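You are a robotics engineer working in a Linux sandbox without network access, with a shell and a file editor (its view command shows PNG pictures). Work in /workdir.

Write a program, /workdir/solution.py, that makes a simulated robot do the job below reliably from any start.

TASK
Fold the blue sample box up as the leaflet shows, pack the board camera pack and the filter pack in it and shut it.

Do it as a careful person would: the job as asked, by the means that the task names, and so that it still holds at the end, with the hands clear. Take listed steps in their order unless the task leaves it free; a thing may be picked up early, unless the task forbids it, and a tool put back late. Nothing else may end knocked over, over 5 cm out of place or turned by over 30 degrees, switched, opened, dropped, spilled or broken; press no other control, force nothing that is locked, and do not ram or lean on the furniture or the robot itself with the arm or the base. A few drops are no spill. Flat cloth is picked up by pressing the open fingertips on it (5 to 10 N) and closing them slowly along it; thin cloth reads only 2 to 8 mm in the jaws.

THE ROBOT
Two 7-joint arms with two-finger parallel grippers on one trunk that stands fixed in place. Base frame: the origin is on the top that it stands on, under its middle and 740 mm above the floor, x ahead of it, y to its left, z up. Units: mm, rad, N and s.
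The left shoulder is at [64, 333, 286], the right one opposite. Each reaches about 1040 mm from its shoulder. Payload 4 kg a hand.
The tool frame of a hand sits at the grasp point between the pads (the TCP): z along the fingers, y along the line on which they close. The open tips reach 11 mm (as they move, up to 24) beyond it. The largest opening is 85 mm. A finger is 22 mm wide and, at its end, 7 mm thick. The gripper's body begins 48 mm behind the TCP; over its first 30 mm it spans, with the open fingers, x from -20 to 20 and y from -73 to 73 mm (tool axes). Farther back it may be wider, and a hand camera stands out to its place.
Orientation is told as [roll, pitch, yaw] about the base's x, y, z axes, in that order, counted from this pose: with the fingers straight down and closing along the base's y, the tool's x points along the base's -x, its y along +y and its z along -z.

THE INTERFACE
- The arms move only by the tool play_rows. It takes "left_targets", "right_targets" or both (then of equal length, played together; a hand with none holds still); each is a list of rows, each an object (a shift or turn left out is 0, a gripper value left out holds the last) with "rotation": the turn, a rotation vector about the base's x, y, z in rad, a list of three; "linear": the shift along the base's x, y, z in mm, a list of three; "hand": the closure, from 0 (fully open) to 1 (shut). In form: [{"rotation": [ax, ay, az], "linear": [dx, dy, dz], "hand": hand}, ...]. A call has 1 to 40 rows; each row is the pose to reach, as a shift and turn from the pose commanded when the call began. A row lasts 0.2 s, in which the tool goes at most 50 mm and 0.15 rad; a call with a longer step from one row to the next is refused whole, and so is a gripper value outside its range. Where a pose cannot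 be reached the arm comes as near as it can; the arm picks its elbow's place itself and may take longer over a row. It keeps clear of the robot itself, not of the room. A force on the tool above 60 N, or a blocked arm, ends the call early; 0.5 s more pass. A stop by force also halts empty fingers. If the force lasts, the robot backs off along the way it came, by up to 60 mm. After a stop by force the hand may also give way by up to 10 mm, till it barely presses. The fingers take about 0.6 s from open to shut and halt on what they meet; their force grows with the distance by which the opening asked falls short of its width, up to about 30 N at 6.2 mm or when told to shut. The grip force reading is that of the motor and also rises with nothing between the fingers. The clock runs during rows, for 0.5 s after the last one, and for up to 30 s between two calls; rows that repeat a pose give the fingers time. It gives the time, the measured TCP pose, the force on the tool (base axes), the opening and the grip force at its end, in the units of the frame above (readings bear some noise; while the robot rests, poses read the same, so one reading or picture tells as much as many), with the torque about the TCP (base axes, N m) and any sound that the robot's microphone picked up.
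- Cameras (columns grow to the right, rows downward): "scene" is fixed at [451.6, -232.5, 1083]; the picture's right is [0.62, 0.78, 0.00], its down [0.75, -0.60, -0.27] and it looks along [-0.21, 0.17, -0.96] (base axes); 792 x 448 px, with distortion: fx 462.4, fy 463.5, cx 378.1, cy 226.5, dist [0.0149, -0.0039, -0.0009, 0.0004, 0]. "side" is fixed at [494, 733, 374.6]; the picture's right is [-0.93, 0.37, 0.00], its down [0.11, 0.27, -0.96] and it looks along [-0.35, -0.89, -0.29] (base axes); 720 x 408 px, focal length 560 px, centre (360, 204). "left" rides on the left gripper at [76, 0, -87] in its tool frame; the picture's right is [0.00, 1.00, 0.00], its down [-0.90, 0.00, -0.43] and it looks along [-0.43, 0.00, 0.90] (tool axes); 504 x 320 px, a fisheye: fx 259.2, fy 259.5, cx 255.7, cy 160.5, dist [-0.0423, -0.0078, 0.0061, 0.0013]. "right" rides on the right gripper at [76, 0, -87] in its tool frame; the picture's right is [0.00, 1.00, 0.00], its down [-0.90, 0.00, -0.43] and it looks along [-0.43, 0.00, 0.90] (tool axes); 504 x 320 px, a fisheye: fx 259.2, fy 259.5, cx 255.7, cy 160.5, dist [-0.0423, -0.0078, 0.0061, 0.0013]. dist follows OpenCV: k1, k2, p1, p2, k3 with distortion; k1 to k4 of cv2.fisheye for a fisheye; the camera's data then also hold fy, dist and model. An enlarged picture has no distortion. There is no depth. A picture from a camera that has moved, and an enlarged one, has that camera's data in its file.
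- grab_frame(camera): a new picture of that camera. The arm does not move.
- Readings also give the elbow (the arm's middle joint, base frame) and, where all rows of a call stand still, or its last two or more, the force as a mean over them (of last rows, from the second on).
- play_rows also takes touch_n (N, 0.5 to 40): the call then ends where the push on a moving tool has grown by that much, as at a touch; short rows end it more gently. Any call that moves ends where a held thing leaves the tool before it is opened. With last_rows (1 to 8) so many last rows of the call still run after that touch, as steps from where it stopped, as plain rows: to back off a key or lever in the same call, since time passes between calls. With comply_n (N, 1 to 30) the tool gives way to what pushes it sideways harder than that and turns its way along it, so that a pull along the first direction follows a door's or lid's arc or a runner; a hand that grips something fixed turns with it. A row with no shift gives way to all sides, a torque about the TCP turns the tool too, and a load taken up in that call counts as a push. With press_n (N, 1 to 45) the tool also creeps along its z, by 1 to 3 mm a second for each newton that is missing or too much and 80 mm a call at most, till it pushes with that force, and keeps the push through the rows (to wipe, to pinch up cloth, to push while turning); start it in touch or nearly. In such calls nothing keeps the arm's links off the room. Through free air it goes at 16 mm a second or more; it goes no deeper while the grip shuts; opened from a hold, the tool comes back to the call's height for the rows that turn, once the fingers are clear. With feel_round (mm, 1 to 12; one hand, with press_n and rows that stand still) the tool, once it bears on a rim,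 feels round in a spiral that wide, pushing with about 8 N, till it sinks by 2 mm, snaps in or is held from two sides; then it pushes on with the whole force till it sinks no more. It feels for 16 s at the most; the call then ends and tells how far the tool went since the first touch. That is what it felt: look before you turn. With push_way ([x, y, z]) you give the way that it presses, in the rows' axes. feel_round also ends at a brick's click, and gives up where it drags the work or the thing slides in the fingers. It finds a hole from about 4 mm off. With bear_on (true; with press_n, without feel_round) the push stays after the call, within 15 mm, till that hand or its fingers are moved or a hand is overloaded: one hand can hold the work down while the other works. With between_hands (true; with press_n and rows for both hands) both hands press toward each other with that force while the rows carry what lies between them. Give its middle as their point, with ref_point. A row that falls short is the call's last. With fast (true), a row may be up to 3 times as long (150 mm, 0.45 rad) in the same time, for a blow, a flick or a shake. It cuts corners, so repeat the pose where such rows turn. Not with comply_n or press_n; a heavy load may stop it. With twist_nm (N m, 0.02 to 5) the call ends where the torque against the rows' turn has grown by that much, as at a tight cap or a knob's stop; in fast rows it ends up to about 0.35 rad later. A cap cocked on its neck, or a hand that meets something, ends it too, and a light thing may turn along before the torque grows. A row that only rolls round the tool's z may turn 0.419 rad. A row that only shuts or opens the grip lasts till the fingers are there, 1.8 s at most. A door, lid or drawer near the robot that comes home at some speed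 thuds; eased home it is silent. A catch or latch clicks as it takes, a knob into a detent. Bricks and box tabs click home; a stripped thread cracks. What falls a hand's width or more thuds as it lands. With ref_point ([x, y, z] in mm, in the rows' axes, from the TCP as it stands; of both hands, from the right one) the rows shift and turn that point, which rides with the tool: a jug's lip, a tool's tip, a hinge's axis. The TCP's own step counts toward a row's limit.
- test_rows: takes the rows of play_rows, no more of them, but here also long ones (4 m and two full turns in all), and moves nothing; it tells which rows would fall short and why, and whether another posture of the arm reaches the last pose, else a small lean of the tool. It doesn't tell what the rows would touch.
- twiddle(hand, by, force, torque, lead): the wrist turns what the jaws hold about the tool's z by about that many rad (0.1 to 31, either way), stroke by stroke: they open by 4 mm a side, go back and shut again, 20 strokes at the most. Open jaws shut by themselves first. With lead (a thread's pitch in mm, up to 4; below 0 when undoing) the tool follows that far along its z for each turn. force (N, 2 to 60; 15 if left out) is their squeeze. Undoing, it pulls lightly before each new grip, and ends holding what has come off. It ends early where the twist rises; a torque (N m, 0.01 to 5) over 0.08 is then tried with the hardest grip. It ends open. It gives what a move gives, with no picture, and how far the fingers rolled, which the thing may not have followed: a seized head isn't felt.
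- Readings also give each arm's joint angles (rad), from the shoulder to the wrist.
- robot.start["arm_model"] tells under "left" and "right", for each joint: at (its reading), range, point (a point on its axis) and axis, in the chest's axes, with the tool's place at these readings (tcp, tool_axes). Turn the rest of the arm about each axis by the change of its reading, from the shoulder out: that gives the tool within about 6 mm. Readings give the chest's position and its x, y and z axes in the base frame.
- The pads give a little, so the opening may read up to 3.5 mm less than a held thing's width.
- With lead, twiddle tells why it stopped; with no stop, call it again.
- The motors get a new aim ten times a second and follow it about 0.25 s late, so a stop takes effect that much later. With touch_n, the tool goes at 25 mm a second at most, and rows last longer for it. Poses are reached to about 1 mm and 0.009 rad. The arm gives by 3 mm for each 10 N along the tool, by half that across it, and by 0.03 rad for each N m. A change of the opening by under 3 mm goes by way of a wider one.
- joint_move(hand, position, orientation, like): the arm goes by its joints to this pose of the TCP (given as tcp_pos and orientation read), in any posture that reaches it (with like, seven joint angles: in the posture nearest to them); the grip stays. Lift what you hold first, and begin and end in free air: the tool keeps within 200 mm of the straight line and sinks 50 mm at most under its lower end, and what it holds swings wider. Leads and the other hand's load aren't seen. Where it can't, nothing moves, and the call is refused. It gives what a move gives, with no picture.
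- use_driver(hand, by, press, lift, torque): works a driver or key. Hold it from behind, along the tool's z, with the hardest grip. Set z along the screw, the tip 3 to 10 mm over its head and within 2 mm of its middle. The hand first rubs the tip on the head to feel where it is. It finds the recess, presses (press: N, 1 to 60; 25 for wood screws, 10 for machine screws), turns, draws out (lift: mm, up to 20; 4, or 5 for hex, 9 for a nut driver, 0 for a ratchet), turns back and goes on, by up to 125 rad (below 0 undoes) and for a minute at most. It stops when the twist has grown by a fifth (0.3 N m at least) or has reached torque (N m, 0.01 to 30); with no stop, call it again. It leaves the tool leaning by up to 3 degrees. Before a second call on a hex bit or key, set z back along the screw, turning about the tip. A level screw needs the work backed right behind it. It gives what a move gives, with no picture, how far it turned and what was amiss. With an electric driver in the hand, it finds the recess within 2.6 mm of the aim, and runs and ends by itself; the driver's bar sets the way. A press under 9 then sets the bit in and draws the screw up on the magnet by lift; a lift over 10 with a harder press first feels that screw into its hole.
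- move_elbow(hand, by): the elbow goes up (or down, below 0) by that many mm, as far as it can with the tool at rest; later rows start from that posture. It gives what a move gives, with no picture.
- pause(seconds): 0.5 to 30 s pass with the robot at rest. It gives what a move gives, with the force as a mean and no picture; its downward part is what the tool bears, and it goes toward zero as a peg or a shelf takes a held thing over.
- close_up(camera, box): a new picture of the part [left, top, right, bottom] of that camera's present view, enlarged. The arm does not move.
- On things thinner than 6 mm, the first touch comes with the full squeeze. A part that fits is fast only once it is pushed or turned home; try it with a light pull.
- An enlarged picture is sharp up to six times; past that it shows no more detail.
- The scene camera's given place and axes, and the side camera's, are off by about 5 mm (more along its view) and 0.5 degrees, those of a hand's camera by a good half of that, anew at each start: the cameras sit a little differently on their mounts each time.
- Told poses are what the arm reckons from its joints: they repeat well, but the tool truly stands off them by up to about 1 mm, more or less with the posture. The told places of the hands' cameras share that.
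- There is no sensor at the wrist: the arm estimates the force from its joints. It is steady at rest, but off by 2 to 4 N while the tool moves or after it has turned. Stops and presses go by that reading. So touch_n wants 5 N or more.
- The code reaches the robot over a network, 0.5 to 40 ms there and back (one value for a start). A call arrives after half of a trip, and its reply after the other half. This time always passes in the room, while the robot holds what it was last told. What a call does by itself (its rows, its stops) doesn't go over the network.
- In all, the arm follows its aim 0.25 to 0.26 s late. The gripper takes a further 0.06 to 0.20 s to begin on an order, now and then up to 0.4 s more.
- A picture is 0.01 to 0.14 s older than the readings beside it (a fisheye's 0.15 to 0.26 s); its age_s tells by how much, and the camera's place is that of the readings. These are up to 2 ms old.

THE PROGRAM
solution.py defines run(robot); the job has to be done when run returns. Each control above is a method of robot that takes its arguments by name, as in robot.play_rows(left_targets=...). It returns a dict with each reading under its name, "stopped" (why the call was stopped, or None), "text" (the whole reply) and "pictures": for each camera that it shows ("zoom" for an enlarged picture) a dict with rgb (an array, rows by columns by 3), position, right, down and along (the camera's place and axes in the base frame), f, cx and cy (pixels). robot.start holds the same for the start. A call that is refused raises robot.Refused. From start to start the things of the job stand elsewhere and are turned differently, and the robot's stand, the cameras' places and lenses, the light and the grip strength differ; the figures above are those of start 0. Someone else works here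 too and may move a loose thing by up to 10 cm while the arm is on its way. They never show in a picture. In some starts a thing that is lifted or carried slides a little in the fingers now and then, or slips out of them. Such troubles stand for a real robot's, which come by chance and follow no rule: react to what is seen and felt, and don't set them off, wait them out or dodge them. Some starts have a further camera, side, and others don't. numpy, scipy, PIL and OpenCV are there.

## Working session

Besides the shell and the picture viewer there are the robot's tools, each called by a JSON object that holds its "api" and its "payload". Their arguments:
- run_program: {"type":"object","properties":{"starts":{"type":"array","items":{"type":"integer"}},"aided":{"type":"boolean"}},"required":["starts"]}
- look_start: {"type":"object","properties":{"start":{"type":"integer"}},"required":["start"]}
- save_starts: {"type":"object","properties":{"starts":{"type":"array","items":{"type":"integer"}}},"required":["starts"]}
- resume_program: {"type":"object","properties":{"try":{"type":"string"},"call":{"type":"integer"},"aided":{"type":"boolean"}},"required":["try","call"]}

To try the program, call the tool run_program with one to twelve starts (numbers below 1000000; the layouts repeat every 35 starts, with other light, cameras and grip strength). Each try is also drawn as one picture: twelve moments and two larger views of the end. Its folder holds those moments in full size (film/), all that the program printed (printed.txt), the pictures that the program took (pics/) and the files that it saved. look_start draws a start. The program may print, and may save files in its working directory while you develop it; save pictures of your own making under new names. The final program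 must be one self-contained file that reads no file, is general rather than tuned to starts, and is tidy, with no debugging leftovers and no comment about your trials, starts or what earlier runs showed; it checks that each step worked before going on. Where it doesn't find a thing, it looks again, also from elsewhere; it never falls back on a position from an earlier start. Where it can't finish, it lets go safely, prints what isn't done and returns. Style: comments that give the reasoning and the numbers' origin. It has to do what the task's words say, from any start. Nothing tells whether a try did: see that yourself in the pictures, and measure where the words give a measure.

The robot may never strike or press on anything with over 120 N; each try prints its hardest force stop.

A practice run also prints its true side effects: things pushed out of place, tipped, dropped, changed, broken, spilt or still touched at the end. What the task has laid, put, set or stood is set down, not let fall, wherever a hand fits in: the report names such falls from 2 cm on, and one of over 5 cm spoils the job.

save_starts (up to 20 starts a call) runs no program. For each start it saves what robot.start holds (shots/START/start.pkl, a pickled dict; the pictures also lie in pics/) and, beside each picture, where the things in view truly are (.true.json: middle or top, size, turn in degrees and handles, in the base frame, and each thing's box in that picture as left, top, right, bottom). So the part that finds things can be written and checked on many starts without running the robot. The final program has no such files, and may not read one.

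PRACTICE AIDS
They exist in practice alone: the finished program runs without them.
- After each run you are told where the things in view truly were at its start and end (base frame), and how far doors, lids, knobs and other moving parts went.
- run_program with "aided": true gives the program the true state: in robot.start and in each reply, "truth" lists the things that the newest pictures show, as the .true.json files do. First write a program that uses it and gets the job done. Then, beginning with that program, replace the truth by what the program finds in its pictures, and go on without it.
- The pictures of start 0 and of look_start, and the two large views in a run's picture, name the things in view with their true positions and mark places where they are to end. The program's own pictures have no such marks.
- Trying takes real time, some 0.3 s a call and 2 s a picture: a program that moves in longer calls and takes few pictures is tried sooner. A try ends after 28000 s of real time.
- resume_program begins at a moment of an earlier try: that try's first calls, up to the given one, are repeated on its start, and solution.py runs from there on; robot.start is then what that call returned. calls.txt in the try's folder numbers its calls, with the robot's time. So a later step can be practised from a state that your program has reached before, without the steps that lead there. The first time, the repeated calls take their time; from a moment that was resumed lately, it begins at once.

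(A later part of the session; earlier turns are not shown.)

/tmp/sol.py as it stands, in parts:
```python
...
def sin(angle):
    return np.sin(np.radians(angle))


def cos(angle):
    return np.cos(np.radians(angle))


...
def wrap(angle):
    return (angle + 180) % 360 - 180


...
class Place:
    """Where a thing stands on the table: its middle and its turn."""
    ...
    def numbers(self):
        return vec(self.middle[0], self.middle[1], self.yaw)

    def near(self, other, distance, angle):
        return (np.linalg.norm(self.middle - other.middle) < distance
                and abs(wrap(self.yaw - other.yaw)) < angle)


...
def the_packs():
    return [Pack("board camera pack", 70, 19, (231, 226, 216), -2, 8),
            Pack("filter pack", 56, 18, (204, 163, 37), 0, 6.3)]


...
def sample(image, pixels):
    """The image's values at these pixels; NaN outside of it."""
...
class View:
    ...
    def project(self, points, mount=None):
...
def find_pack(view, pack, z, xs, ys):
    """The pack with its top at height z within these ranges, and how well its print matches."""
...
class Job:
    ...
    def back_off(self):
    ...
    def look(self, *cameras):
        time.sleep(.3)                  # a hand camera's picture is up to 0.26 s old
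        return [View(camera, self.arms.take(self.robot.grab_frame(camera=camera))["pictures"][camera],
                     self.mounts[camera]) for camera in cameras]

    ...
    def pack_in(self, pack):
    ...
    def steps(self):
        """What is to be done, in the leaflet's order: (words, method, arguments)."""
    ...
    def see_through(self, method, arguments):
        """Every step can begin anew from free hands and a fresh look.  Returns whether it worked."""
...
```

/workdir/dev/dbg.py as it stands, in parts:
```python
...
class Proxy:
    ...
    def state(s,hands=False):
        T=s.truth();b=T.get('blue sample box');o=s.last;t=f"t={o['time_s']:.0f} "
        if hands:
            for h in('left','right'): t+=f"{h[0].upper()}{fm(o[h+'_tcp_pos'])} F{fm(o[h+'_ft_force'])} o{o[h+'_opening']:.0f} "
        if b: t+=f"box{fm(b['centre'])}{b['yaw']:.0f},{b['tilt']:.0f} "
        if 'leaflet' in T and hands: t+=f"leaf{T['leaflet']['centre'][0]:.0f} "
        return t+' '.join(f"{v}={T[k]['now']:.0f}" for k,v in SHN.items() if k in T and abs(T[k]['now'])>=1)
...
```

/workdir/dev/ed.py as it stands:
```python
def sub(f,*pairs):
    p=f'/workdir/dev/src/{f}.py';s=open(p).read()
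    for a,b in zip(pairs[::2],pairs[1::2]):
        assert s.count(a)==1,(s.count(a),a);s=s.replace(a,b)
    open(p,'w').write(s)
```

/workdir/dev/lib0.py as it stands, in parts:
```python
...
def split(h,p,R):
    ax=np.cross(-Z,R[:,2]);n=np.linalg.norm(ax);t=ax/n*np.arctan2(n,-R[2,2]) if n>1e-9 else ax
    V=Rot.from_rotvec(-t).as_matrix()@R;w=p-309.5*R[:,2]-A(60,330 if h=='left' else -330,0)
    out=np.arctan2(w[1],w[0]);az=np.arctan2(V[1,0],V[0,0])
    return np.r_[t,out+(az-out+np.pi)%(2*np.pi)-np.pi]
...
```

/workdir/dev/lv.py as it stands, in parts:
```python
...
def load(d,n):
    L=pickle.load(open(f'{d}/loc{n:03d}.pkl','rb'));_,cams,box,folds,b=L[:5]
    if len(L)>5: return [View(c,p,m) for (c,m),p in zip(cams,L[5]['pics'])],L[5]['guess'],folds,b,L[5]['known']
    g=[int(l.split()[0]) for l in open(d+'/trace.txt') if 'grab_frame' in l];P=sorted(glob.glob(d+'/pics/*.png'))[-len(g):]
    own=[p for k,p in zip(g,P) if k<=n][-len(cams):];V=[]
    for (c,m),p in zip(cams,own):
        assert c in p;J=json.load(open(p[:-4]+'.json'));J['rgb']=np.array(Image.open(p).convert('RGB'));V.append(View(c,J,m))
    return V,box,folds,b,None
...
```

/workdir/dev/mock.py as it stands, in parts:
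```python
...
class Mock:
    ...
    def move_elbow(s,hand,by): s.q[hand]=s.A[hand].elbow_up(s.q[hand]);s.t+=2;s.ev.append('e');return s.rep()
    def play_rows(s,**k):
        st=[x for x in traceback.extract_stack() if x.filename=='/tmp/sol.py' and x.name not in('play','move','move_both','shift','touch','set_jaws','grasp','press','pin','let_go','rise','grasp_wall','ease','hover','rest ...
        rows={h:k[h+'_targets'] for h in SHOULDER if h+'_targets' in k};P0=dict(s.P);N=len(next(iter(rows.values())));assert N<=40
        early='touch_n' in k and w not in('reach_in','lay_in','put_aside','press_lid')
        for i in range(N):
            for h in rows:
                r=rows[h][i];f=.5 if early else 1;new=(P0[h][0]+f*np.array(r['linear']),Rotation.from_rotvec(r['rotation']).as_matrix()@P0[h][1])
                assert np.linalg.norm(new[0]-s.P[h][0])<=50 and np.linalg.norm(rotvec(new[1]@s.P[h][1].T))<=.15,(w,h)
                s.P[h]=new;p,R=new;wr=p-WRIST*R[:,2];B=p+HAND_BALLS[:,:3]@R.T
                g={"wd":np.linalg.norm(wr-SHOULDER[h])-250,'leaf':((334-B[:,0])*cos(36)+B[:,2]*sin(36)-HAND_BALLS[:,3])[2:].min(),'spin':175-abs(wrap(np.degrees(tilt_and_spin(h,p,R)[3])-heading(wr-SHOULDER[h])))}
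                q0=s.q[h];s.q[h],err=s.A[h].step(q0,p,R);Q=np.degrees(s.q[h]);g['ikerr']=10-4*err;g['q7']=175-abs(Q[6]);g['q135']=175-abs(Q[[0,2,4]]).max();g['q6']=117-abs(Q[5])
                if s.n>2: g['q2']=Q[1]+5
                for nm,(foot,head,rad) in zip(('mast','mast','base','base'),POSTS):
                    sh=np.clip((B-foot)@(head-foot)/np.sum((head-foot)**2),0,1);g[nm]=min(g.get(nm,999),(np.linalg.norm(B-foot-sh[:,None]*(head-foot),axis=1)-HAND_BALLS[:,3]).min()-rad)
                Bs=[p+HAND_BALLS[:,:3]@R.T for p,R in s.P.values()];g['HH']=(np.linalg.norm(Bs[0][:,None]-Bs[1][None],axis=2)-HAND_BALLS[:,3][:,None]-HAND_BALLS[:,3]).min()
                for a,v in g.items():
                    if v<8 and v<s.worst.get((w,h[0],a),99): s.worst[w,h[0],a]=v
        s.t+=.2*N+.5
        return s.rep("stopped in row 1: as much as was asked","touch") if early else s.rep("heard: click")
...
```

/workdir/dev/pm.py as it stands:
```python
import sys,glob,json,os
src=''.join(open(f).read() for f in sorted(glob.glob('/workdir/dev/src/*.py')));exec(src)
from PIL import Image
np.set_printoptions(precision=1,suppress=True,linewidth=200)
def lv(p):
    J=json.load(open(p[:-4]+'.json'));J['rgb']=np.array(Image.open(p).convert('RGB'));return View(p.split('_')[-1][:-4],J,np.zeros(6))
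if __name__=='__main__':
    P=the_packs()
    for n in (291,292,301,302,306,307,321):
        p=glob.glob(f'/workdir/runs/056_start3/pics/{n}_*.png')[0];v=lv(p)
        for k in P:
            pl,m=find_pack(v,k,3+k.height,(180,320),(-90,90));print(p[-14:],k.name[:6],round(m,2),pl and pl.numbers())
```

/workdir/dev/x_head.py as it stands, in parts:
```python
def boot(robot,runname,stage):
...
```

```bash
cd /workdir/dev; cat > pm3.py <<'E'
import pm,re,pickle,multiprocessing as mp
from pm import *
old=pm.print_match
def new(view,pack,z,poses):
    c,s=cos(poses[:,2:]),sin(poses[:,2:]);x,y=pack.points.T
    points=np.stack([poses[:,:1]+c*x-s*y,poses[:,1:2]+s*x+c*y,np.full((len(poses),len(x)),float(z))],-1)
    seen=sample(view.rgb,view.project(points))
    yellow=seen[...,0].mean(1)>1.35*seen[...,2].mean(1)
    # shade: linear multiplicative
    B=np.c_[np.ones(len(x)),x/30,y/24];w=pack.colours.mean(1)
    A=B*w[:,None];co=seen.mean(2)@np.linalg.pinv(A).T
    sl=np.clip(co[:,1:]/(co[:,:1]+1e-6),-LIM,LIM)
    seen=seen/(1+sl@B[:,1:].T)[...,None]
    seen,model=seen-seen.mean(1,keepdims=True),pack.colours-pack.colours.mean(0)
    match=(seen*model).sum((1,2))/np.sqrt(((seen**2).sum((1,2))+1)*(model**2).sum())
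    return np.where(yellow==pack.yellow,np.nan_to_num(match),0)
def new2(view,pack,z,poses):
    c,s=cos(poses[:,2:]),sin(poses[:,2:]);x,y=pack.points.T
    points=np.stack([poses[:,:1]+c*x-s*y,poses[:,1:2]+s*x+c*y,np.full((len(poses),len(x)),float(z))],-1)
    seen=sample(view.rgb,view.project(points))
    yellow=seen[...,0].mean(1)>1.35*seen[...,2].mean(1)
    Q=np.linalg.qr(np.c_[np.ones(len(x)),x,y])[0]
    def f(a):
        a=np.log(a+20);a=a-a.mean(-2,keepdims=True);return a-Q@(Q.T@a.mean(-1,keepdims=True))
    seen,model=f(seen),f(pack.colours)
    match=(seen*model).sum((1,2))/np.sqrt(((seen**2).sum((1,2))+1e-3)*(model**2).sum())
    return np.where(yellow==pack.yellow,np.nan_to_num(match),0)
LIM=.4
def cases():
    out=[]
    for d in sorted(glob.glob('/workdir/runs/056_*')+glob.glob('/workdir/runs/054_*')):
        g=[int(l.split()[0]) for l in open(d+'/trace.txt') if 'grab_frame' in l];P=sorted(glob.glob(d+'/pics/*.png'))[-len(g):];P=dict(zip(g,P));done=set()
        for l in open(d+'/printed.txt'):
            m=re.match(r"\s*\[(\d+)\] spot (\w+).*\('\((\S+) (\S+) (\S+)\)', (\S+)\)",l)
            if not m: continue
            n=int(m[1]);k=int(m[2]!='board');t=[float(m[i]) for i in(3,4,5,6)]
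            if 'start3/' in d+'/' and n>300: continue
            while n in P:
                if (n,k) not in done: out.append((P[n],k,t));done.add((n,k))
                n-=1
    return out
K=the_packs()
def one(c):
    p,k,t=c;v=lv(p);k=K[k];inb=t[2]>11.5;z=k.height+3*inb;r=[]
    xs,ys=((175,320),(-90,90)) if inb else ((-120,480),(-760,760))
    for f in (old,new,new2):
        pm.print_match=f
        pl,m=find_pack(v,k,z,xs,ys)
        ok=pl is not None and pl.near(Place(t[0],t[1],t[3]),22,12)
        r+=[m if ok else -m]
    return (p,k.name[:5],inb,*r)
if __name__=='__main__':
    C=cases();print(len(C))
    with mp.Pool(2) as P: R=P.map(one,C,8)
    pickle.dump(R,open('/tmp/pm3.pkl','wb'))
E
export OMP_NUM_THREADS=1 OPENBLAS_NUM_THREADS=1; time python3 pm3.py; cat > pm4.py <<'E'
import pickle,numpy as np
np.set_printoptions(precision=2,suppress=True,linewidth=200)
R=pickle.load(open('/tmp/pm3.pkl','rb'))
for nm in('board','filte'):
  for inb in(False,True):
    A=np.array([r[3:] for r in R if r[1]==nm and r[2]==inb]);print(nm,inb,len(A))
    for j in range(A.shape[1]):
        a=A[:,j];t=a[a>0];f=-a[a<0];print('  ',j,'true',len(t),np.percentile(t,[0,2,10,25,50,90]),'false',len(f),np.sort(f)[-6:])
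E
python3 pm4.py
```

```text
616
Still running in the background as job /tmp/bash_jobs.1000/235209b44e1b (pid 11295).
```

```bash
cd /workdir/dev; grep -n "lift_front_edge\|raise_front" ../runs/056_start2/trace.txt | cut -c1-230 | sed 's/raise_flat_front:[0-9]*\///; s/play_rows//' | grep -v grab_frame | awk -F' ' '{ $3=""; print }' | cut -c1-200 | grep -i "lift_front\|touch\|shift" | head -50
```

```text
137:137 raise_front:1341/lift_front_edge:1317  L(256 45 21) F(-0 2 -1) o85 R(171 -59 28) F(1 0 44) o0 box(185 -16 2)102,0
138:138 lift_front_edge:1318/touch:725/shift:711  L(256 45 14) F(-0 1 2) o85 R(171 -59 28) F(1 1 44) o0 box(185 -16 2)102,0
139:139 raise_front:1341/lift_front_edge:1322/shift:711  L(248 43 14) F(5 -2 -1) o85 R(171 -59 28) F(1 1 44) o0 box(185 -16 2)102,0
168:168 raise_front:1341/lift_front_edge:1317  L(256 45 22) F(-3 -3 1) o85 R(171 -58 28) F(0 -4 41) o0 box(186 -16 2)102,0 F=1
169:169 lift_front_edge:1318/touch:725/shift:711  L(257 45 14) F(1 1 1) o85 R(171 -58 28) F(-0 -4 41) o0 box(186 -16 2)102,0 F=1
170:170 raise_front:1341/lift_front_edge:1322/shift:711  L(247 43 14) F(5 0 0) o85 R(171 -58 28) F(-0 -5 41) o0 box(186 -16 2)102,0 F=1
199:199 raise_front:1341/lift_front_edge:1317  L(256 45 21) F(1 -1 1) o85 R(171 -58 28) F(-1 -4 40) o0 box(186 -16 2)102,0
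200:200 lift_front_edge:1318/touch:725/shift:711  L(257 45 14) F(1 2 0) o85 R(171 -58 28) F(-1 -4 41) o0 box(186 -16 2)102,0
201:201 raise_front:1341/lift_front_edge:1322/shift:711  L(248 43 14) F(4 1 2) o85 R(171 -57 28) F(-1 -4 41) o0 box(186 -16 2)102,0
230:230 raise_front:1341/lift_front_edge:1317  L(255 45 21) F(-3 -1 1) o85 R(171 -57 28) F(-1 -3 41) o0 box(185 -16 2)102,0
231:231 lift_front_edge:1318/touch:725/shift:711  L(255 45 14) F(1 1 1) o85 R(171 -57 28) F(-1 -3 41) o0 box(185 -16 2)102,0
232:232 raise_front:1341/lift_front_edge:1322/shift:711  L(247 43 14) F(2 1 1) o85 R(171 -57 28) F(-2 -4 41) o0 box(185 -16 2)102,0
233:233 raise_front:1341/lift_front_edge:1326/shift:711  L(243 44 14) F(11 7 1) o86 R(170 -58 28) F(-2 -5 42) o0 box(183 -16 2)103,0
234:234 raise_front:1341/lift_front_edge:1329  L(230 42 50) F(13 8 4) o86 R(170 -58 28) F(-2 -6 42) o0 box(182 -16 2)103,0 F=37
235:235 raise_front:1341/lift_front_edge:1331/shift:711  L(253 44 49) F(-1 -1 1) o85 R(170 -58 28) F(-2 -5 43) o0 box(182 -16 2)103,0 F=13
```

```bash
cd /workdir/dev; PYTHONPATH=. python3 - <<'E'
from ed import sub
sub('5_fold','self.box.axes @ (12 * Y), touch_n=6, speed=10)','self.box.axes @ (18 * Y), touch_n=6, speed=10)')
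E
for d in ../runs/056_start*; do grep -A3 "lift_front_edge:1318" $d/trace.txt | head -4 | sed -E 's/.* t=[0-9]+ L\(([^)]*)\) F\(([^)]*)\).*box\(([^)]*)\)([0-9-]*),.* ?(F=[0-9]+)?/\1|\2|\3 \4/' | tr '\n' ';'; echo; done
```

```text
290 36 11|-1 1 1|211 -10 2 91;290 36 14|-1 1 -2|211 -10 2 91;286 36 13|0 -1 1|211 -10 2 91;282 37 14|9 -0 -1|210 -10 2 91;
290 36 13|-0 -0 1|213 -16 2 95;281 35 14|1 1 1|213 -16 2 95;280 36 14|12 4 1|212 -16 2 95;265 35 51|9 6 4|211 -16 2 96;
256 45 14|-0 1 2|185 -16 2 102;248 43 14|5 -2 -1|185 -16 2 102;300 72 25|-1 -1 2|185 -16 2 102;211 53 65|-0 -2 0|185 -16 2 102;
304 33 13|-1 2 3|215 9 2 75;297 34 14|2 0 3|215 9 2 75;296 36 14|11 -0 -0|214 10 2 76;280 40 54|10 2 2|214 10 2 76;
271 51 14|-1 -1 1|209 -17 2 107;265 48 14|0 1 2|209 -17 2 108;262 49 14|9 4 0|208 -17 2 108;248 44 52|8 8 6|207 -17 2 109;
299 12 13|-0 -0 1|208 -7 2 73;291 15 14|1 -1 1|208 -7 2 73;291 16 14|10 -0 0|208 -7 2 73;276 21 52|10 1 2|208 -7 2 73;
274 62 14|-1 1 1|213 -8 2 110;266 58 14|2 1 0|213 -8 2 110;265 59 14|12 6 -0|213 -8 2 111;250 54 52|8 8 2|212 -8 2 111;
287 34 14|-1 1 -1|210 -17 2 93;279 33 13|2 -2 1|210 -17 2 93;277 35 13|12 1 1|209 -17 2 94;263 34 51|10 2 3|208 -17 2 94;
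278 52 14|0 -1 1|211 -12 2 105;271 50 14|2 1 0|211 -12 2 105;270 50 14|13 6 -1|211 -12 2 105;254 47 53|10 6 2|210 -12 2 105;
293 51 13|0 3 2|215 0 2 93;285 50 14|4 -2 1|215 1 2 93;283 51 14|12 2 0|214 1 2 94;268 50 52|10 4 4|214 1 2 94;
298 13 13|-0 1 1|210 -15 2 79;290 16 14|2 -1 1|210 -15 2 79;289 16 14|12 0 0|210 -15 2 80;274 20 53|10 0 3|209 -15 2 80;
284 41 14|0 1 1|213 -15 2 98;278 40 14|1 0 -2|213 -15 2 98;278 40 14|11 3 -2|213 -15 2 98;261 38 53|8 6 3|212 -15 2 98;
```

```bash
cat /tmp/bash_jobs.1000/235209b44e1b/stdout /tmp/bash_jobs.1000/235209b44e1b/stderr
```

```text
616
board False 187
   0 true 132 [0.83 0.92 0.94 0.96 0.97 0.98] false 55 [0.74 0.74 0.76 0.76 0.77 0.78]
   1 true 132 [0.83 0.93 0.95 0.96 0.97 0.98] false 55 [0.73 0.73 0.74 0.75 0.76 0.79]
   2 true 132 [0.78 0.9  0.93 0.95 0.96 0.97] false 55 [0.63 0.63 0.64 0.65 0.67 0.68]
board True 134
   0 true 116 [0.64 0.65 0.73 0.91 0.93 0.95] false 16 [0.66 0.69 0.69 0.69 0.69 0.74]
   1 true 121 [0.7  0.73 0.86 0.93 0.95 0.96] false 11 [0.57 0.57 0.63 0.64 0.64 0.64]
   2 true 125 [0.59 0.6  0.85 0.91 0.95 0.96] false 7 [0.45 0.45 0.45 0.46 0.51 0.55]
filte False 251
   0 true 213 [0.75 0.77 0.85 0.92 0.93 0.95] false 11 [0.41 0.59 0.61 0.61 0.63 0.68]
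   1 true 210 [0.64 0.82 0.87 0.93 0.94 0.96] false 14 [0.54 0.54 0.55 0.59 0.62 0.67]
   2 true 212 [0.6  0.77 0.84 0.89 0.93 0.95] false 12 [0.53 0.53 0.53 0.58 0.62 0.7 ]
filte True 44
   0 true 44 [0.86 0.87 0.89 0.9  0.91 0.93] false 0 []
   1 true 44 [0.91 0.91 0.92 0.93 0.93 0.94] false 0 []
   2 true 44 [0.91 0.91 0.92 0.92 0.93 0.94] false 0 []

real	12m39.320s
user	18m51.042s
sys	5m30.757s
```

```bash
cd /workdir/dev; python3 - <<'E'
import pickle
R=pickle.load(open('/tmp/pm3.pkl','rb'))
for r in R:
    if (r[2] and (abs(r[5])<.85) ) or (not r[2] and .62<abs(r[5])<.8): print(r[0][14:].replace('/pics',''),r[1],r[2],*[f'{x:.2f}' for x in r[3:]])
E
```

```text
054_start13/282_right.png board True 0.79 0.87 0.85
054_start13/287_right.png board True -0.55 -0.56 -0.46
054_start13/286_left.png board True 0.66 0.72 0.62
054_start13/289_left.png board True -0.69 -0.64 0.60
054_start13/298_right.png board True 0.79 0.87 0.85
054_start13/297_left.png board True 0.78 0.88 0.85
054_start13/303_right.png board True -0.74 -0.56 -0.45
054_start13/302_left.png board True 0.68 0.73 0.63
054_start13/305_left.png board True -0.69 -0.64 0.60
054_start13/313_right.png board True 0.79 0.86 0.84
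054_start13/318_right.png board True -0.53 -0.55 -0.45
054_start13/317_left.png board True 0.65 0.70 0.59
054_start13/320_left.png board True -0.69 -0.63 0.60
054_start13/328_right.png board True 0.79 0.86 0.84
054_start13/333_right.png board True -0.55 -0.57 -0.45
054_start13/332_left.png board True 0.67 0.72 0.62
054_start13/335_left.png board True -0.69 -0.64 0.60
054_start18/032_scene.png board False 0.83 0.83 0.78
054_start19/032_left.png board False -0.66 -0.73 -0.63
054_start19/332_right.png filte False 0.78 0.81 0.78
054_start19/330_right.png filte False 0.78 0.82 0.78
054_start22/032_left.png board False -0.72 -0.68 -0.67
054_start22/306_right.png filte False 0.80 0.84 0.79
054_start22/304_right.png filte False 0.79 0.84 0.79
054_start24/276_left.png board False -0.71 -0.75 -0.63
054_start24/304_right.png filte False -0.61 -0.55 -0.62
054_start24/302_right.png filte False -0.63 0.64 0.64
054_start25/368_right.png filte False 0.75 -0.54 0.75
054_start29/267_left.png board False -0.72 -0.76 -0.63
054_start34/033_left.png board False -0.68 -0.68 -0.63
056_start13/011_left.png board False -0.73 -0.71 -0.64
056_start13/286_scene.png board False -0.78 -0.79 -0.68
056_start20/301_right.png filte False 0.78 0.82 0.76
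056_start3/306_left.png board True -0.65 0.84 0.85
056_start3/316_left.png board True -0.65 0.85 0.85
056_start3/323_right.png board True -0.56 -0.57 -0.55
056_start3/322_left.png board True 0.69 0.82 0.76
056_start3/330_right.png board True -0.66 -0.56 -0.51
056_start3/329_left.png board True -0.65 -0.49 -0.37
056_start3/334_right.png board True 0.00 0.00 0.00
056_start3/333_left.png board True 0.00 0.00 0.00
056_start32/048_left.png board False -0.73 -0.73 -0.65
056_start32/317_right.png filte False -0.68 -0.67 -0.70
056_start6/339_right.png filte False 0.81 0.84 0.79
056_start6/337_right.png filte False 0.80 0.83 0.78
056_start9/307_right.png filte False 0.77 0.82 0.77
056_start9/305_right.png filte False 0.77 0.82 0.77
```

```bash
cd /workdir/dev; cp -r src src_056; PYTHONPATH=. python3 - <<'E'
from ed import sub
sub('1_geo','''        self.colours = cv2.GaussianBlur(top, (0, 0), 3)[inside].reshape(-1, 3)
        self.yellow = ground[0] > 2 * ground[2]
''','''        self.slopes = np.linalg.qr(self.points - self.points.mean(0))[0]
        self.pattern = self.unshaded(cv2.GaussianBlur(top, (0, 0), 3)[inside].reshape(-1, 3))
        self.yellow = ground[0] > 2 * ground[2]

    def unshaded(self, colours):
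        """Logarithms of the colours at the points, less their mean and the slope of a wall's shade."""
        logs = np.log(colours + 20)
        logs -= logs.mean(-2, keepdims=True)
        return logs - self.slopes @ (self.slopes.T @ logs.mean(-1, keepdims=True))
''')
sub('2_see','''    seen, model = seen - seen.mean(1, keepdims=True), pack.colours - pack.colours.mean(0)
    match = (seen * model).sum((1, 2)) / np.sqrt(((seen ** 2).sum((1, 2)) + 1) * (model ** 2).sum())
''','''    seen = pack.unshaded(seen)
    sizes = np.linalg.norm(seen, axis=(1, 2)) * np.linalg.norm(pack.pattern)
    match = (seen * pack.pattern).sum((1, 2)) / (sizes + 1e-3)
''')
sub('4_job','other things match its print by under 0.78.','other things match its print by 0.7 at most.','''        if match > .82:
            pack.place = place
        return match > .82
''','''        if match > .78:
            pack.place = place
        return match > .78
''')
E
cat > pm5.py <<'E'
from pm import *
import multiprocessing as mp
K=the_packs()
def one(s):
    o=[]
    for cam in('scene','left','right'):
        p=f'/workdir/shots/{s}/pics/000_{cam}.png';v=lv(p);T={t['name']:t for t in json.load(open(p[:-4]+'.true.json'))['things']}
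        for k in K:
            t=T.get(k.name);v=lv(p)
            if t and cam=='scene':
                pl,m=find_pack(v,k,k.height,(t['centre'][0]-60,t['centre'][0]+60),(t['centre'][1]-60,t['centre'][1]+60))
                o.append((s,cam,k.name[:5],'true',m,pl and wrap(pl.yaw-t['yaw'])))
            if t and 'box' in t:
                l,u,r,b=t['box'];v.rgb[max(u,0):b,max(l,0):r]=np.nan;v.bright[max(u,0):b,max(l,0):r]=120
            pl,m=find_pack(v,k,k.height,(-120,480),(-760,760));o.append((s,cam,k.name[:5],'false',m,pl and pl.numbers()))
    return o
with mp.Pool(2) as P: R=sum(P.map(one,range(35)),[])
for r in sorted([r for r in R if r[3]=='false'],key=lambda r:-r[4])[:8]: print(r)
print([ (r[0],r[2],round(r[4],2),r[5] and round(r[5])) for r in R if r[3]=='true'])
E
export OMP_NUM_THREADS=1 OPENBLAS_NUM_THREADS=1 MALLOC_MMAP_THRESHOLD_=1000000000 MALLOC_TRIM_THRESHOLD_=1000000000; time python3 pm5.py | sed 's/np.float64//g'
```

```text
(10, 'right', 'board', 'false', (0.6654155600256526), array([390.5, -20.5, -89.3]))
(28, 'right', 'board', 'false', (0.657651007163741), array([390.6,  79.2, -90.4]))
(15, 'left', 'board', 'false', (0.657308937899376), array([338.6, 281.5, -89. ]))
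(26, 'scene', 'board', 'false', (0.6520087974509617), array([  21.3, -287.2,  166.5]))
(3, 'left', 'board', 'false', (0.6381718024753241), array([384.9, 354.7, -89.4]))
(14, 'right', 'board', 'false', (0.6143778871354434), array([ 385.3,  -67.8, -121.7]))
(1, 'scene', 'board', 'false', (0.6139051302856475), array([326.7,   6.4, 128.8]))
(4, 'left', 'board', 'false', (0.6128675365364867), array([390.6, 502.4, -88.4]))
[(0, 'board', (0.98), 0), (0, 'filte', 0, None), (1, 'board', (0.97), 0), (1, 'filte', (0.86), 0), (2, 'board', (0.95), 0), (2, 'filte', (0.86), 0), (3, 'board', (0.97), 1), (3, 'filte', 0, None), (4, 'board', (0.94), 0), (4, 'filte', (0.92), -1), (5, 'board', (0.96), -1), (5, 'filte', (0.87), -1), (6, 'board', (0.96), 1), (6, 'filte', (0.92), 1), (7, 'board', (0.98), 0), (7, 'filte', (0.92), 1), (8, 'board', (0.97), 0), (8, 'filte', (0.93), 0), (9, 'board', (0.98), 0), (9, 'filte', (0.79), -2), (10, 'board', (0.96), 0), (10, 'filte', 0, None), (11, 'board', (0.94), 0), (11, 'filte', (0.9), 1), (12, 'board', (0.94), 0), (12, 'filte', (0.9), 0), (13, 'board', (0.98), 0), (13, 'filte', (0.92), 0), (14, 'board', (0.97), -1), (14, 'filte', (0.9), -1), (15, 'board', (0.97), 0), (15, 'filte', (0.92), -1), (16, 'board', (0.95), 0), (16, 'filte', (0.9), 0), (17, 'board', (0.98), 0), (17, 'filte', (0.91), 0), (18, 'board', (0.97), 0), (18, 'filte', (0.88), -1), (19, 'board', (0.97), 0), (19, 'filte', (0.93), 0), (20, 'board', (0.96), 0), (20, 'filte', (0.91), 1), (21, 'board', (0.97), -1), (21, 'filte', (0.91), -1), (22, 'board', (0.97), 0), (22, 'filte', (0.9), 0), (23, 'board', (0.95), 1), (23, 'filte', (0.86), 0), (24, 'board', (0.97), 1), (24, 'filte', (0.89), 0), (25, 'board', (0.95), 0), (25, 'filte', (0.89), 0), (26, 'board', (0.96), 0), (26, 'filte', (0.92),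 0), (27, 'board', (0.96), 0), (27, 'filte', (0.89), 0), (28, 'board', (0.81), 0), (28, 'filte', (0.76), 1), (29, 'board', (0.96), -1), (29, 'filte', (0.91), -2), (30, 'board', (0.96), 1), (30, 'filte', (0.93), 1), (31, 'board', (0.55), 0), (31, 'filte', (0.68), 2), (32, 'board', (0.96), 0), (32, 'filte', (0.89), 1), (33, 'board', (0.5), -39), (33, 'filte', (0.89), -2), (34, 'board', (0.95), 0), (34, 'filte', (0.89), 0)]
real	1m4.164s
user	1m51.166s
sys	0m1.413s
```

```bash
cd /workdir/dev; cat x_head.py xb.sh; sed -n 268,276p ../runs/056_start3/trace.txt | cut -c1-170; sed -n 268,276p ../runs/056_start3/calls.txt
```

```text
def boot(robot,runname,stage):
    p=Proxy(robot);job=Job(p)
    S=pickle.load(open(f'/workdir/runs/{runname}/st_{stage}.pkl','rb'))
    job.box=Place(*S['box']);job.folds=S['folds'];job.mounts=S['mounts'];job.leaflet_ahead=S['la']
    for k,q in zip(job.packs,S['packs']): k.place=None if q is None else Place(*q)
    job.arms.holds=S['holds'];job.__dict__.update(S.get('more',{}))
    def say(t):
        T=p.truth();print(f'[{p.n}] {t:10s}',p.state(True).split('box')[0],'box',fm(T['blue sample box']['centre'],1) if 'blue sample box' in T else '',' '.join(f"{v}={T[k]['now']:.1f}" for k,v in SHN.items() if k in T and v in('B','ro','rt','ri','lo','lt','li','rbe','rfe')))
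    return p,job,say
#!/bin/bash
cd /workdir/dev; ( cat src/*.py dbg.py x_head.py $1; echo "STOP='';RESUME=None" ) > /workdir/solution.py; python3 -m py_compile /workdir/solution.py
268 play_rows is_packed:1619/hover:836/wait_at:848 t=548 L(320 151 245) F(0 -0 -2) o85 R(360 -420 245) F(1 1 -0) o85 box(249 -1 2)90,0 F=90 B=85 rfe=90 rbe=89 ro=90 rt=88
269 play_rows withdraw:877/rest:832/wait_at:848 t=550 L(360 422 245) F(-1 -1 -1) o85 R(360 -420 245) F(1 1 0) o85 box(249 -1 2)90,0 rfe=90 lfe=90 rbe=89 lbe=89 ro=90 rt=8
270 move_elbow rest:832/wait_at:855/raise_elbow:619 t=551 L(360 420 244) F(-1 -1 -1) o85 R(360 -420 245) F(1 1 -0) o85 box(249 -1 2)90,0 rfe=90 lfe=90 rbe=89 lbe=89 ro=90
271 play_rows measure:951/hover:836/wait_at:848 t=553 L(321 151 245) F(-0 0 -2) o85 R(320 -151 245) F(-1 0 -0) o85 box(249 -1 2)90,0 rfe=90 lfe=90 ro=90 rt=88 ri=92 lo=90
272 grab_frame pack_in:1705/measure:952/look:928 t=553 L(321 151 245) F(-0 0 -2) o85 R(320 -151 245) F(-1 0 -0) o85 box(249 -1 2)90,0 rfe=90 lfe=90 ro=90 rt=88 ri=92 lo=9
273 grab_frame pack_in:1705/measure:952/look:928 t=553 L(321 151 245) F(-0 0 -2) o85 R(320 -151 245) F(-1 0 -0) o85 box(249 -1 2)90,0 rfe=90 lfe=90 ro=90 rt=88 ri=92 lo=9
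274 play_rows is_packed:1616/rest:832/wait_at:848 t=556 L(321 151 245) F(-1 0 -2) o85 R(360 -419 245) F(-0 1 0) o85 box(249 -1 2)90,0 F=90 B=85 rfe=90 rbe=89 ro=90 rt=88 
275 play_rows see_through:1874/pack_in:1706/is_packed:1617 t=558 L(264 -1 261) F(0 0 -2) o85 R(360 -419 245) F(-0 0 0) o85 box(249 -1 2)90,0 F=90 B=85 ro=90 rt=88 ri=92 l
276 grab_frame pack_in:1706/is_packed:1618/look:928 t=558 L(264 -1 261) F(0 0 -2) o85 R(360 -419 245) F(-0 0 0) o85 box(249 -1 2)90,0 F=90 B=85 ro=90 rt=88 ri=92 lo=90 lt
268 547.9 s play_rows
269 549.8 s play_rows
270 550.6 s move_elbow
271 553.0 s play_rows
272 553.3 s grab_frame
273 553.4 s grab_frame
274 556.4 s play_rows
275 558.0 s play_rows
276 558.2 s grab_frame
```

```bash
cd /workdir/dev; cat > x10.py <<'E'
def run(robot):
    p,job,say=boot(robot,'056_start3','pack_inb');job.arms.holds={};job.retries=1
    try: job.pack_in(job.packs[0])
    except Trouble as t: print('T',t);job.back_off()
    for st in job.steps()[10:]:
        print(f'[{p.n}] ==',st[0],p.state())
        if not job.see_through(*st[1:]): print('GAVE UP');break
    job.look('scene');print(f'[{p.n}] END',p.state(True));print(' '*3000)
E
./xb.sh x10.py
```

```text
(no output)
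```

{"api": "resume_program", "payload": {"try": "056_start3", "call": 270, "aided": true}}

```text
start 3: the program ran to its end; ended at 1048 s after 272 calls; force stops 0; side effects: none; picture: runs/057_start3/film.png
truly, at the start (base frame, mm): blue sample box middle [255.0, -78.0, 2.0], turned 108.0 degrees; board camera pack middle [253.0, -407.0, 10.0], turned -130.0 degrees; blue sample box inside top [251.0, -79.0, 3.0], turned 108.0 degrees; filter pack middle [290.0, 231.0, 9.0], turned -64.0 degrees; blue sample box right front ear middle [301.0, 51.0, 2.0], turned to -0.0 degrees (shut 90.0, open 0.0); blue sample box front wall middle [335.0, -53.0, 2.0], turned to 0.0 degrees (shut 90.0, open 0.0); blue sample box left inner wall middle [312.0, -255.0, 2.0], turned to 0.0 degrees (shut 90.0, open 0.0); blue sample box right outer wall middle [219.0, 35.0, 2.0], turned to -0.0 degrees (shut 90.0, open 0.0); blue sample box left front ear middle [367.0, -156.0, 2.0], turned to -0.0 degrees (shut 90.0, open 0.0); blue sample box right wall top middle [208.0, 67.0, 2.0], turned to 0.0 degrees (shut 90.0, open 0.0); blue sample box right inner wall middle [198.0, 99.0, 2.0], turned to 0.0 degrees (shut 90.0, open 0.0); blue sample box left wall top middle [301.0, -224.0, 2.0], turned to 0.0 degrees (shut 90.0, open 0.0); blue sample box left outer wall middle [291.0, -192.0, 2.0], turned to -0.0 degrees (shut 90.0, open 0.0); blue sample box right back ear middle [143.0, 0.0, 2.0], turned to 0.0 degrees (shut 90.0, open 0.0); blue sample box back wall middle [174.0, -104.0, 2.0], turned to -0.0 degrees (shut 90.0, open 0.0); blue sample box left back ear middle [209.0, -207.0, 2.0], turned to 0.0 degrees (shut 90.0, open 0.0)
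truly, at the end (base frame, mm): blue sample box middle [268.0, 38.0, 2.0], turned 90.0 degrees; board camera pack middle [261.0, -16.0, 13.0], turned 180.0 degrees; blue sample box inside top [264.0, 38.0, 3.0], turned 90.0 degrees; filter pack middle [260.0, 76.0, 12.0], turned 6.0 degrees; blue sample box right wall top middle [268.0, 123.0, 63.0], turned to 87.0 degrees (shut 90.0, open 0.0); blue sample box right front ear middle [298.0, 123.0, 31.0], turned to 89.5 degrees (shut 90.0, open 0.0); blue sample box right lid wing middle [271.0, 114.0, 52.0], turned to 92.5 degrees (shut 90.0, open 0.0); blue sample box right outer wall middle [268.0, 127.0, 32.0], turned to 89.5 degrees (shut 90.0, open 0.0); blue sample box right inner wall middle [268.0, 120.0, 33.0], turned to 92.3 degrees (shut 90.0, open 0.0); blue sample box right back ear middle [238.0, 123.0, 30.0], turned to 89.5 degrees (shut 90.0, open 0.0); blue sample box left wall top middle [267.0, -47.0, 62.0], turned to 91.4 degrees (shut 90.0, open 0.0); blue sample box tuck flap middle [318.0, 38.0, 58.0], turned to 100.4 degrees (shut 90.0, open 0.0); blue sample box lid middle [266.0, 38.0, 74.0], turned to 76.3 degrees (shut 90.0, open 0.0); blue sample box left front ear middle [298.0, -47.0, 31.0], turned to 89.5 degrees (shut 90.0, open 0.0); blue sample box left outer wall middle [267.0, -50.0, 32.0], turned to 89.6 degrees (shut 90.0, open 0.0); blue sample box left lid wing middle [271.0, -37.0, 52.0], turned to 94.9 degrees (shut 90.0, open 0.0)
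truly, parts that move: blue sample box right front ear turns from 90 (shut) to 0 (open) degrees: -0 at the start, -23.1 to 150.1 on the way, 89.5 at the end; blue sample box front wall turns from 90 (shut) to 0 (open) degrees: 0 at the start, -9.5 to 146.6 on the way, 89.2 at the end; blue sample box left inner wall turns from 90 (shut) to 0 (open) degrees: 0 at the start, 0 to 109.2 on the way, 87.9 at the end; blue sample box right outer wall turns from 90 (shut) to 0 (open) degrees: -0 at the start, -0.3 to 90.4 on the way, 89.5 at the end; blue sample box left front ear turns from 90 (shut) to 0 (open) degrees: -0 at the start, -23.1 to 147.8 on the way, 89.5 at the end; blue sample box right wall top turns from 90 (shut) to 0 (open) degrees: 0 at the start, -0.1 to 89.5 on the way, 87 at the end; blue sample box right inner wall turns from 90 (shut) to 0 (open) degrees: 0 at the start, 0 to 109.6 on the way, 92.3 at the end; blue sample box left wall top turns from 90 (shut) to 0 (open) degrees: 0 at the start, -0.2 to 95.4 on the way, 91.4 at the end
```

```bash
cd /workdir/dev; grep -v locate ../runs/057_start3/printed.txt | cut -c1-210 | head -50; grep slide ../runs/057_start3/trace.txt | cut -c1-150 | head -24
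```

```text
  [3] spot board  True (245 -56 179) ('(244 -56 13)', 179.0)
  packed True (-54.4 4.4) 89
  [5] spot board  True (245 -56 179) ('(244 -56 13)', 179.0)
  packed True (-54.4 4.3) 89
  [15] spot board  True (245 -56 180) ('(244 -56 13)', 179.0)
  packed True (-54.6 4.3) 89
  [25] spot board  True (245 -57 -180) ('(243 -56 13)', 180.0)
  packed True (-54.9 4.6) 90
T the board camera pack did not slide into its place
  [32] at ['pack_in:1717', 'settle:1708'] t=595 L(359 421 245) F(-0 1 -1) o85 R(291 -20 151) F(-1 -1 -1) o0 box(249 -1 2)90,0 F=90 B=85 rfe=90 lfe=90 lbe=89 rt=88 lo=90 lt=93 li=86 lw=1
[36] == packing the filter pack t=601 box(249 -1 2)90,0 rfe=90 lfe=90 rbe=89 lbe=89 ro=90 rt=88 ri=92 lo=90 lt=93 li=86 rw=1 lw=1
  [39] spot filter True (241 373 1) ('(243 372 9)', 1.0)
  [42] spot filter True (243 372 1) ('(243 372 9)', 1.0)
  [53] spot filter True (244 11 1) ('(244 11 12)', 1.0)
  packed True (12.2 4.3) -90
Setback: a finger of the left hand ran into the filter pack
  [56] at ['pack_in:1717', 'settle:1707', 'slide:1687', 'reach_in:739'] t=640 L(258 -30 48) F(-0 0 1) o0 R(360 -419 246) F(-1 0 1) o85 box(249 -1 2)90,0 F=90 B=85 rfe=90 lfe=90 lbe=89 ro=90 rt=88 ri=92 lo=90 lt
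  [64] spot filter True (245 9 1) ('(244 9 12)', 0.0)
  packed True (12.2 3.9) -89
  [66] spot filter True (245 8 1) ('(244 9 12)', 0.0)
  packed True (12.2 3.9) -89
Setback: a finger of the left hand ran into the filter pack
  [69] at ['pack_in:1717', 'settle:1707', 'slide:1687', 'reach_in:739'] t=658 L(259 -32 48) F(-0 1 2) o0 R(360 -420 244) F(-1 -0 0) o85 box(249 -3 2)90,0 F=90 B=85 rfe=90 lfe=90 lbe=89 ro=90 rt=88 ri=92 lo=90 l
  [77] spot filter True (246 8 1) ('(244 8 12)', 0.0)
  packed True (12.5 3.8) -90
  [79] spot filter True (245 8 1) ('(244 8 12)', 0.0)
  packed True (12.5 4.0) -89
Setback: a finger of the left hand ran into the filter pack
  [82] at ['pack_in:1717', 'settle:1707', 'slide:1687', 'reach_in:739'] t=676 L(255 -32 41) F(2 1 2) o0 R(360 -422 246) F(0 -1 -0) o85 box(249 -7 2)89,0 F=90 B=85 rfe=90 lfe=90 lbe=89 ro=90 rt=88 ri=92 lo=90 lt
  [90] spot filter True (244 11 4) ('(243 12 12)', 4.0)
  packed True (31.5 5.3) -85
  [92] spot filter True (244 11 4) ('(243 12 12)', 4.0)
  packed True (31.6 5.2) -85
  [100] spot filter True (243 17 5) ('(243 18 12)', 4.0)
  packed True (37.6 6.4) -84
[100] == folding the lid's first wing t=700 box(249 -20 2)89,0 rfe=90 lfe=90 ro=90 rt=88 ri=92 lo=90 lt=93 li=87 rw=1 lw=1
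  seen ('wing', 1) 96
[119] == folding its other wing t=742 box(264 -38 2)90,0 F=90 B=86 rfe=90 lfe=90 lbe=90 rt=88 ri=92 lo=90 lt=93 li=87 L=-1 lw=1
  seen ('wing', -1) 100
[140] == creasing its tuck t=786 box(264 40 2)90,0 F=90 B=86 rfe=90 lfe=90 rbe=90 ro=90 rt=88 ri=92 lt=92 li=88 L=-1 rw=93
[150] == shutting the lid t=806 box(266 41 2)90,0 F=90 B=86 rfe=90 rbe=90 ro=90 rt=88 ri=92 li=88 L=-1 rw=93 lw=95 T=34
  steered t=834 box(266 40 2)90,0 F=90 rfe=90 lfe=90 rbe=90 ro=90 rt=87 ri=92 lt=92 L=64 rw=93 lw=95 T=109
  press_lid 79.4 t=843 box(267 40 2)90,0 F=90 B=91 rfe=90 rbe=90 ro=90 rt=87 ri=92 lt=92 L=76 rw=93 lw=95 T=101
Setback: the lid met something on its way down
  [166] at ['shut_lid:1844'] t=843 L(284 141 81) F(0 0 17) o44 R(310 5 160) F(-0 0 0) o44 box(267 40 2)90,0 F=90 B=91 rfe=90 rbe=90 ro=90 rt=87 ri=92 lt=92 L=76 rw=93 lw=95 T=101
   [167] >> stopped in row 2 (left hand): the held thing left the tool; the commanded pose is now the measured one
  steered t=880 box(267 40 2)90,0 F=90 rfe=90 lfe=90 rbe=90 ro=90 rt=87 ri=92 lt=92 L=77 rw=93 lw=95 T=100
  press_lid 78.8 t=890 box(267 40 2)90,0 F=90 B=91 rfe=90 rbe=90 ro=90 rt=87 ri=92 lt=92 L=76 rw=93 lw=95 T=100
Setback: the lid met something on its way down
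  [188] at ['shut_lid:1844'] t=890 L(284 140 82) F(-2 1 17) o44 R(310 6 160) F(-0 -0 -0) o44 box(267 40 2)90,0 F=90 B=91 rfe=90 rbe=90 ro=90 rt=87 ri=92 lt=92 L=76 rw=93 lw=95 T=100
6 play_rows slide:1682/rest:840/wait_at:856 t=558 L(360 420 246) F(0 1 -2) o85 R(320 -151 245) F(-0 -0 0) o85 box(249 -1 2)90,0 F=90 B=85 lfe=90 lbe=8
8 play_rows pack_in:1717/settle:1707/slide:1691 t=561 L(360 420 246) F(-1 1 -2) o85 R(253 -35 56) F(-0 1 1) o0 box(249 -1 2)90,0 F=90 B=85 rfe=90 lfe=
9 play_rows slide:1692/touch:733/shift:719 t=562 L(360 420 246) F(-1 1 -2) o85 R(253 -35 48) F(-0 -2 0) o0 box(249 -1 2)90,0 F=90 B=85 rfe=90 lfe=90 l
10 play_rows settle:1707/slide:1693/shift:719 t=564 L(360 420 246) F(-1 1 -2) o85 R(254 -21 48) F(-0 -0 4) o0 box(249 -1 2)90,0 F=90 B=85 rfe=90 lfe=9
11 play_rows settle:1707/slide:1695/ease:683 t=565 L(360 420 246) F(-0 1 -2) o85 R(254 -21 52) F(0 -1 -2) o0 box(249 -1 2)90,0 F=90 B=85 rfe=90 lfe=90
12 play_rows pack_in:1717/settle:1707/slide:1695 t=567 L(360 420 246) F(-1 1 -2) o85 R(291 -20 152) F(-0 -1 -1) o0 box(249 -1 2)90,0 F=90 B=85 rfe=90 
16 play_rows slide:1682/rest:840/wait_at:856 t=573 L(360 420 245) F(-0 2 -1) o85 R(320 -150 245) F(2 -1 -1) o85 box(249 -1 2)90,0 F=90 B=85 lfe=90 lbe
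18 play_rows pack_in:1717/settle:1707/slide:1691 t=576 L(360 420 245) F(-0 2 -1) o85 R(252 -33 57) F(0 -2 -0) o0 box(249 -1 2)90,0 F=90 B=85 lfe=90 lb
19 play_rows slide:1692/touch:733/shift:719 t=577 L(360 420 245) F(-0 2 -1) o85 R(253 -33 48) F(0 0 1) o0 box(249 -1 2)90,0 F=90 B=85 rfe=90 lfe=90 lb
20 play_rows settle:1707/slide:1693/shift:719 t=579 L(360 420 245) F(-0 2 -1) o85 R(252 -20 48) F(-2 1 2) o0 box(249 -1 2)90,0 F=90 B=85 rfe=90 lfe=90
21 play_rows settle:1707/slide:1695/ease:683 t=580 L(360 420 245) F(-0 2 -1) o85 R(253 -20 52) F(-0 1 -1) o0 box(249 -1 2)90,0 F=90 B=85 rfe=90 lfe=90
22 play_rows pack_in:1717/settle:1707/slide:1695 t=581 L(360 420 245) F(-0 1 -1) o85 R(289 -20 152) F(0 0 -1) o0 box(249 -1 2)90,0 F=90 B=85 rfe=90 lf
26 play_rows slide:1682/rest:840/wait_at:856 t=587 L(359 421 245) F(-0 1 -1) o85 R(320 -150 245) F(-1 2 -1) o85 box(249 -1 2)90,0 F=90 B=85 lfe=90 lbe
28 play_rows pack_in:1717/settle:1707/slide:1691 t=590 L(359 421 245) F(-0 1 -1) o85 R(252 -34 57) F(0 2 -1) o0 box(249 -1 2)90,0 F=90 B=85 lfe=90 lbe
29 play_rows slide:1692/touch:733/shift:719 t=591 L(359 421 245) F(-0 1 -1) o85 R(253 -34 48) F(0 -1 1) o0 box(249 -1 2)90,0 F=90 B=85 rfe=90 lfe=90 l
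30 play_rows settle:1707/slide:1693/shift:719 t=593 L(359 421 245) F(-0 1 -1) o85 R(253 -20 47) F(-1 -1 4) o0 box(249 -1 2)90,0 F=90 B=85 rfe=90 lfe=9
31 play_rows settle:1707/slide:1695/ease:683 t=594 L(359 421 245) F(-0 1 -1) o85 R(252 -21 52) F(-0 -1 -2) o0 box(249 -1 2)90,0 F=90 B=85 rfe=90 lfe=9
32 play_rows pack_in:1717/settle:1707/slide:1695 t=595 L(359 421 245) F(-0 1 -1) o85 R(291 -20 151) F(-1 -1 -1) o0 box(249 -1 2)90,0 F=90 B=85 rfe=90 
54 play_rows slide:1682/rest:840/wait_at:856 t=636 L(320 151 245) F(-1 -1 0) o85 R(360 -419 246) F(-1 -0 1) o85 box(249 -1 2)90,0 F=90 B=85 rfe=90 rbe
55 play_rows pack_in:1717/settle:1707/slide:1686 t=638 L(261 -30 57) F(-1 -1 1) o0 R(360 -419 246) F(-1 -0 1) o85 box(249 -1 2)90,0 F=90 B=85 rfe=90 l
56 play_rows settle:1707/slide:1687/reach_in:738 t=640 L(258 -30 48) F(-0 0 1) o0 R(360 -419 246) F(-1 0 1) o85 box(249 -1 2)90,0 F=90 B=85 rfe=90 lfe
67 play_rows slide:1682/rest:840/wait_at:856 t=654 L(321 150 245) F(-1 -1 -0) o84 R(360 -420 244) F(-0 -1 1) o85 box(249 -3 2)90,0 F=90 B=85 rfe=90 rb
68 play_rows pack_in:1717/settle:1707/slide:1686 t=656 L(262 -32 57) F(0 -2 -0) o0 R(360 -420 244) F(-1 -0 0) o85 box(249 -3 2)90,0 F=90 B=85 rfe=90 l
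69 play_rows settle:1707/slide:1687/reach_in:738 t=658 L(259 -32 48) F(-0 1 2) o0 R(360 -420 244) F(-1 -0 0) o85 box(249 -3 2)90,0 F=90 B=85 rfe=90 lf
```

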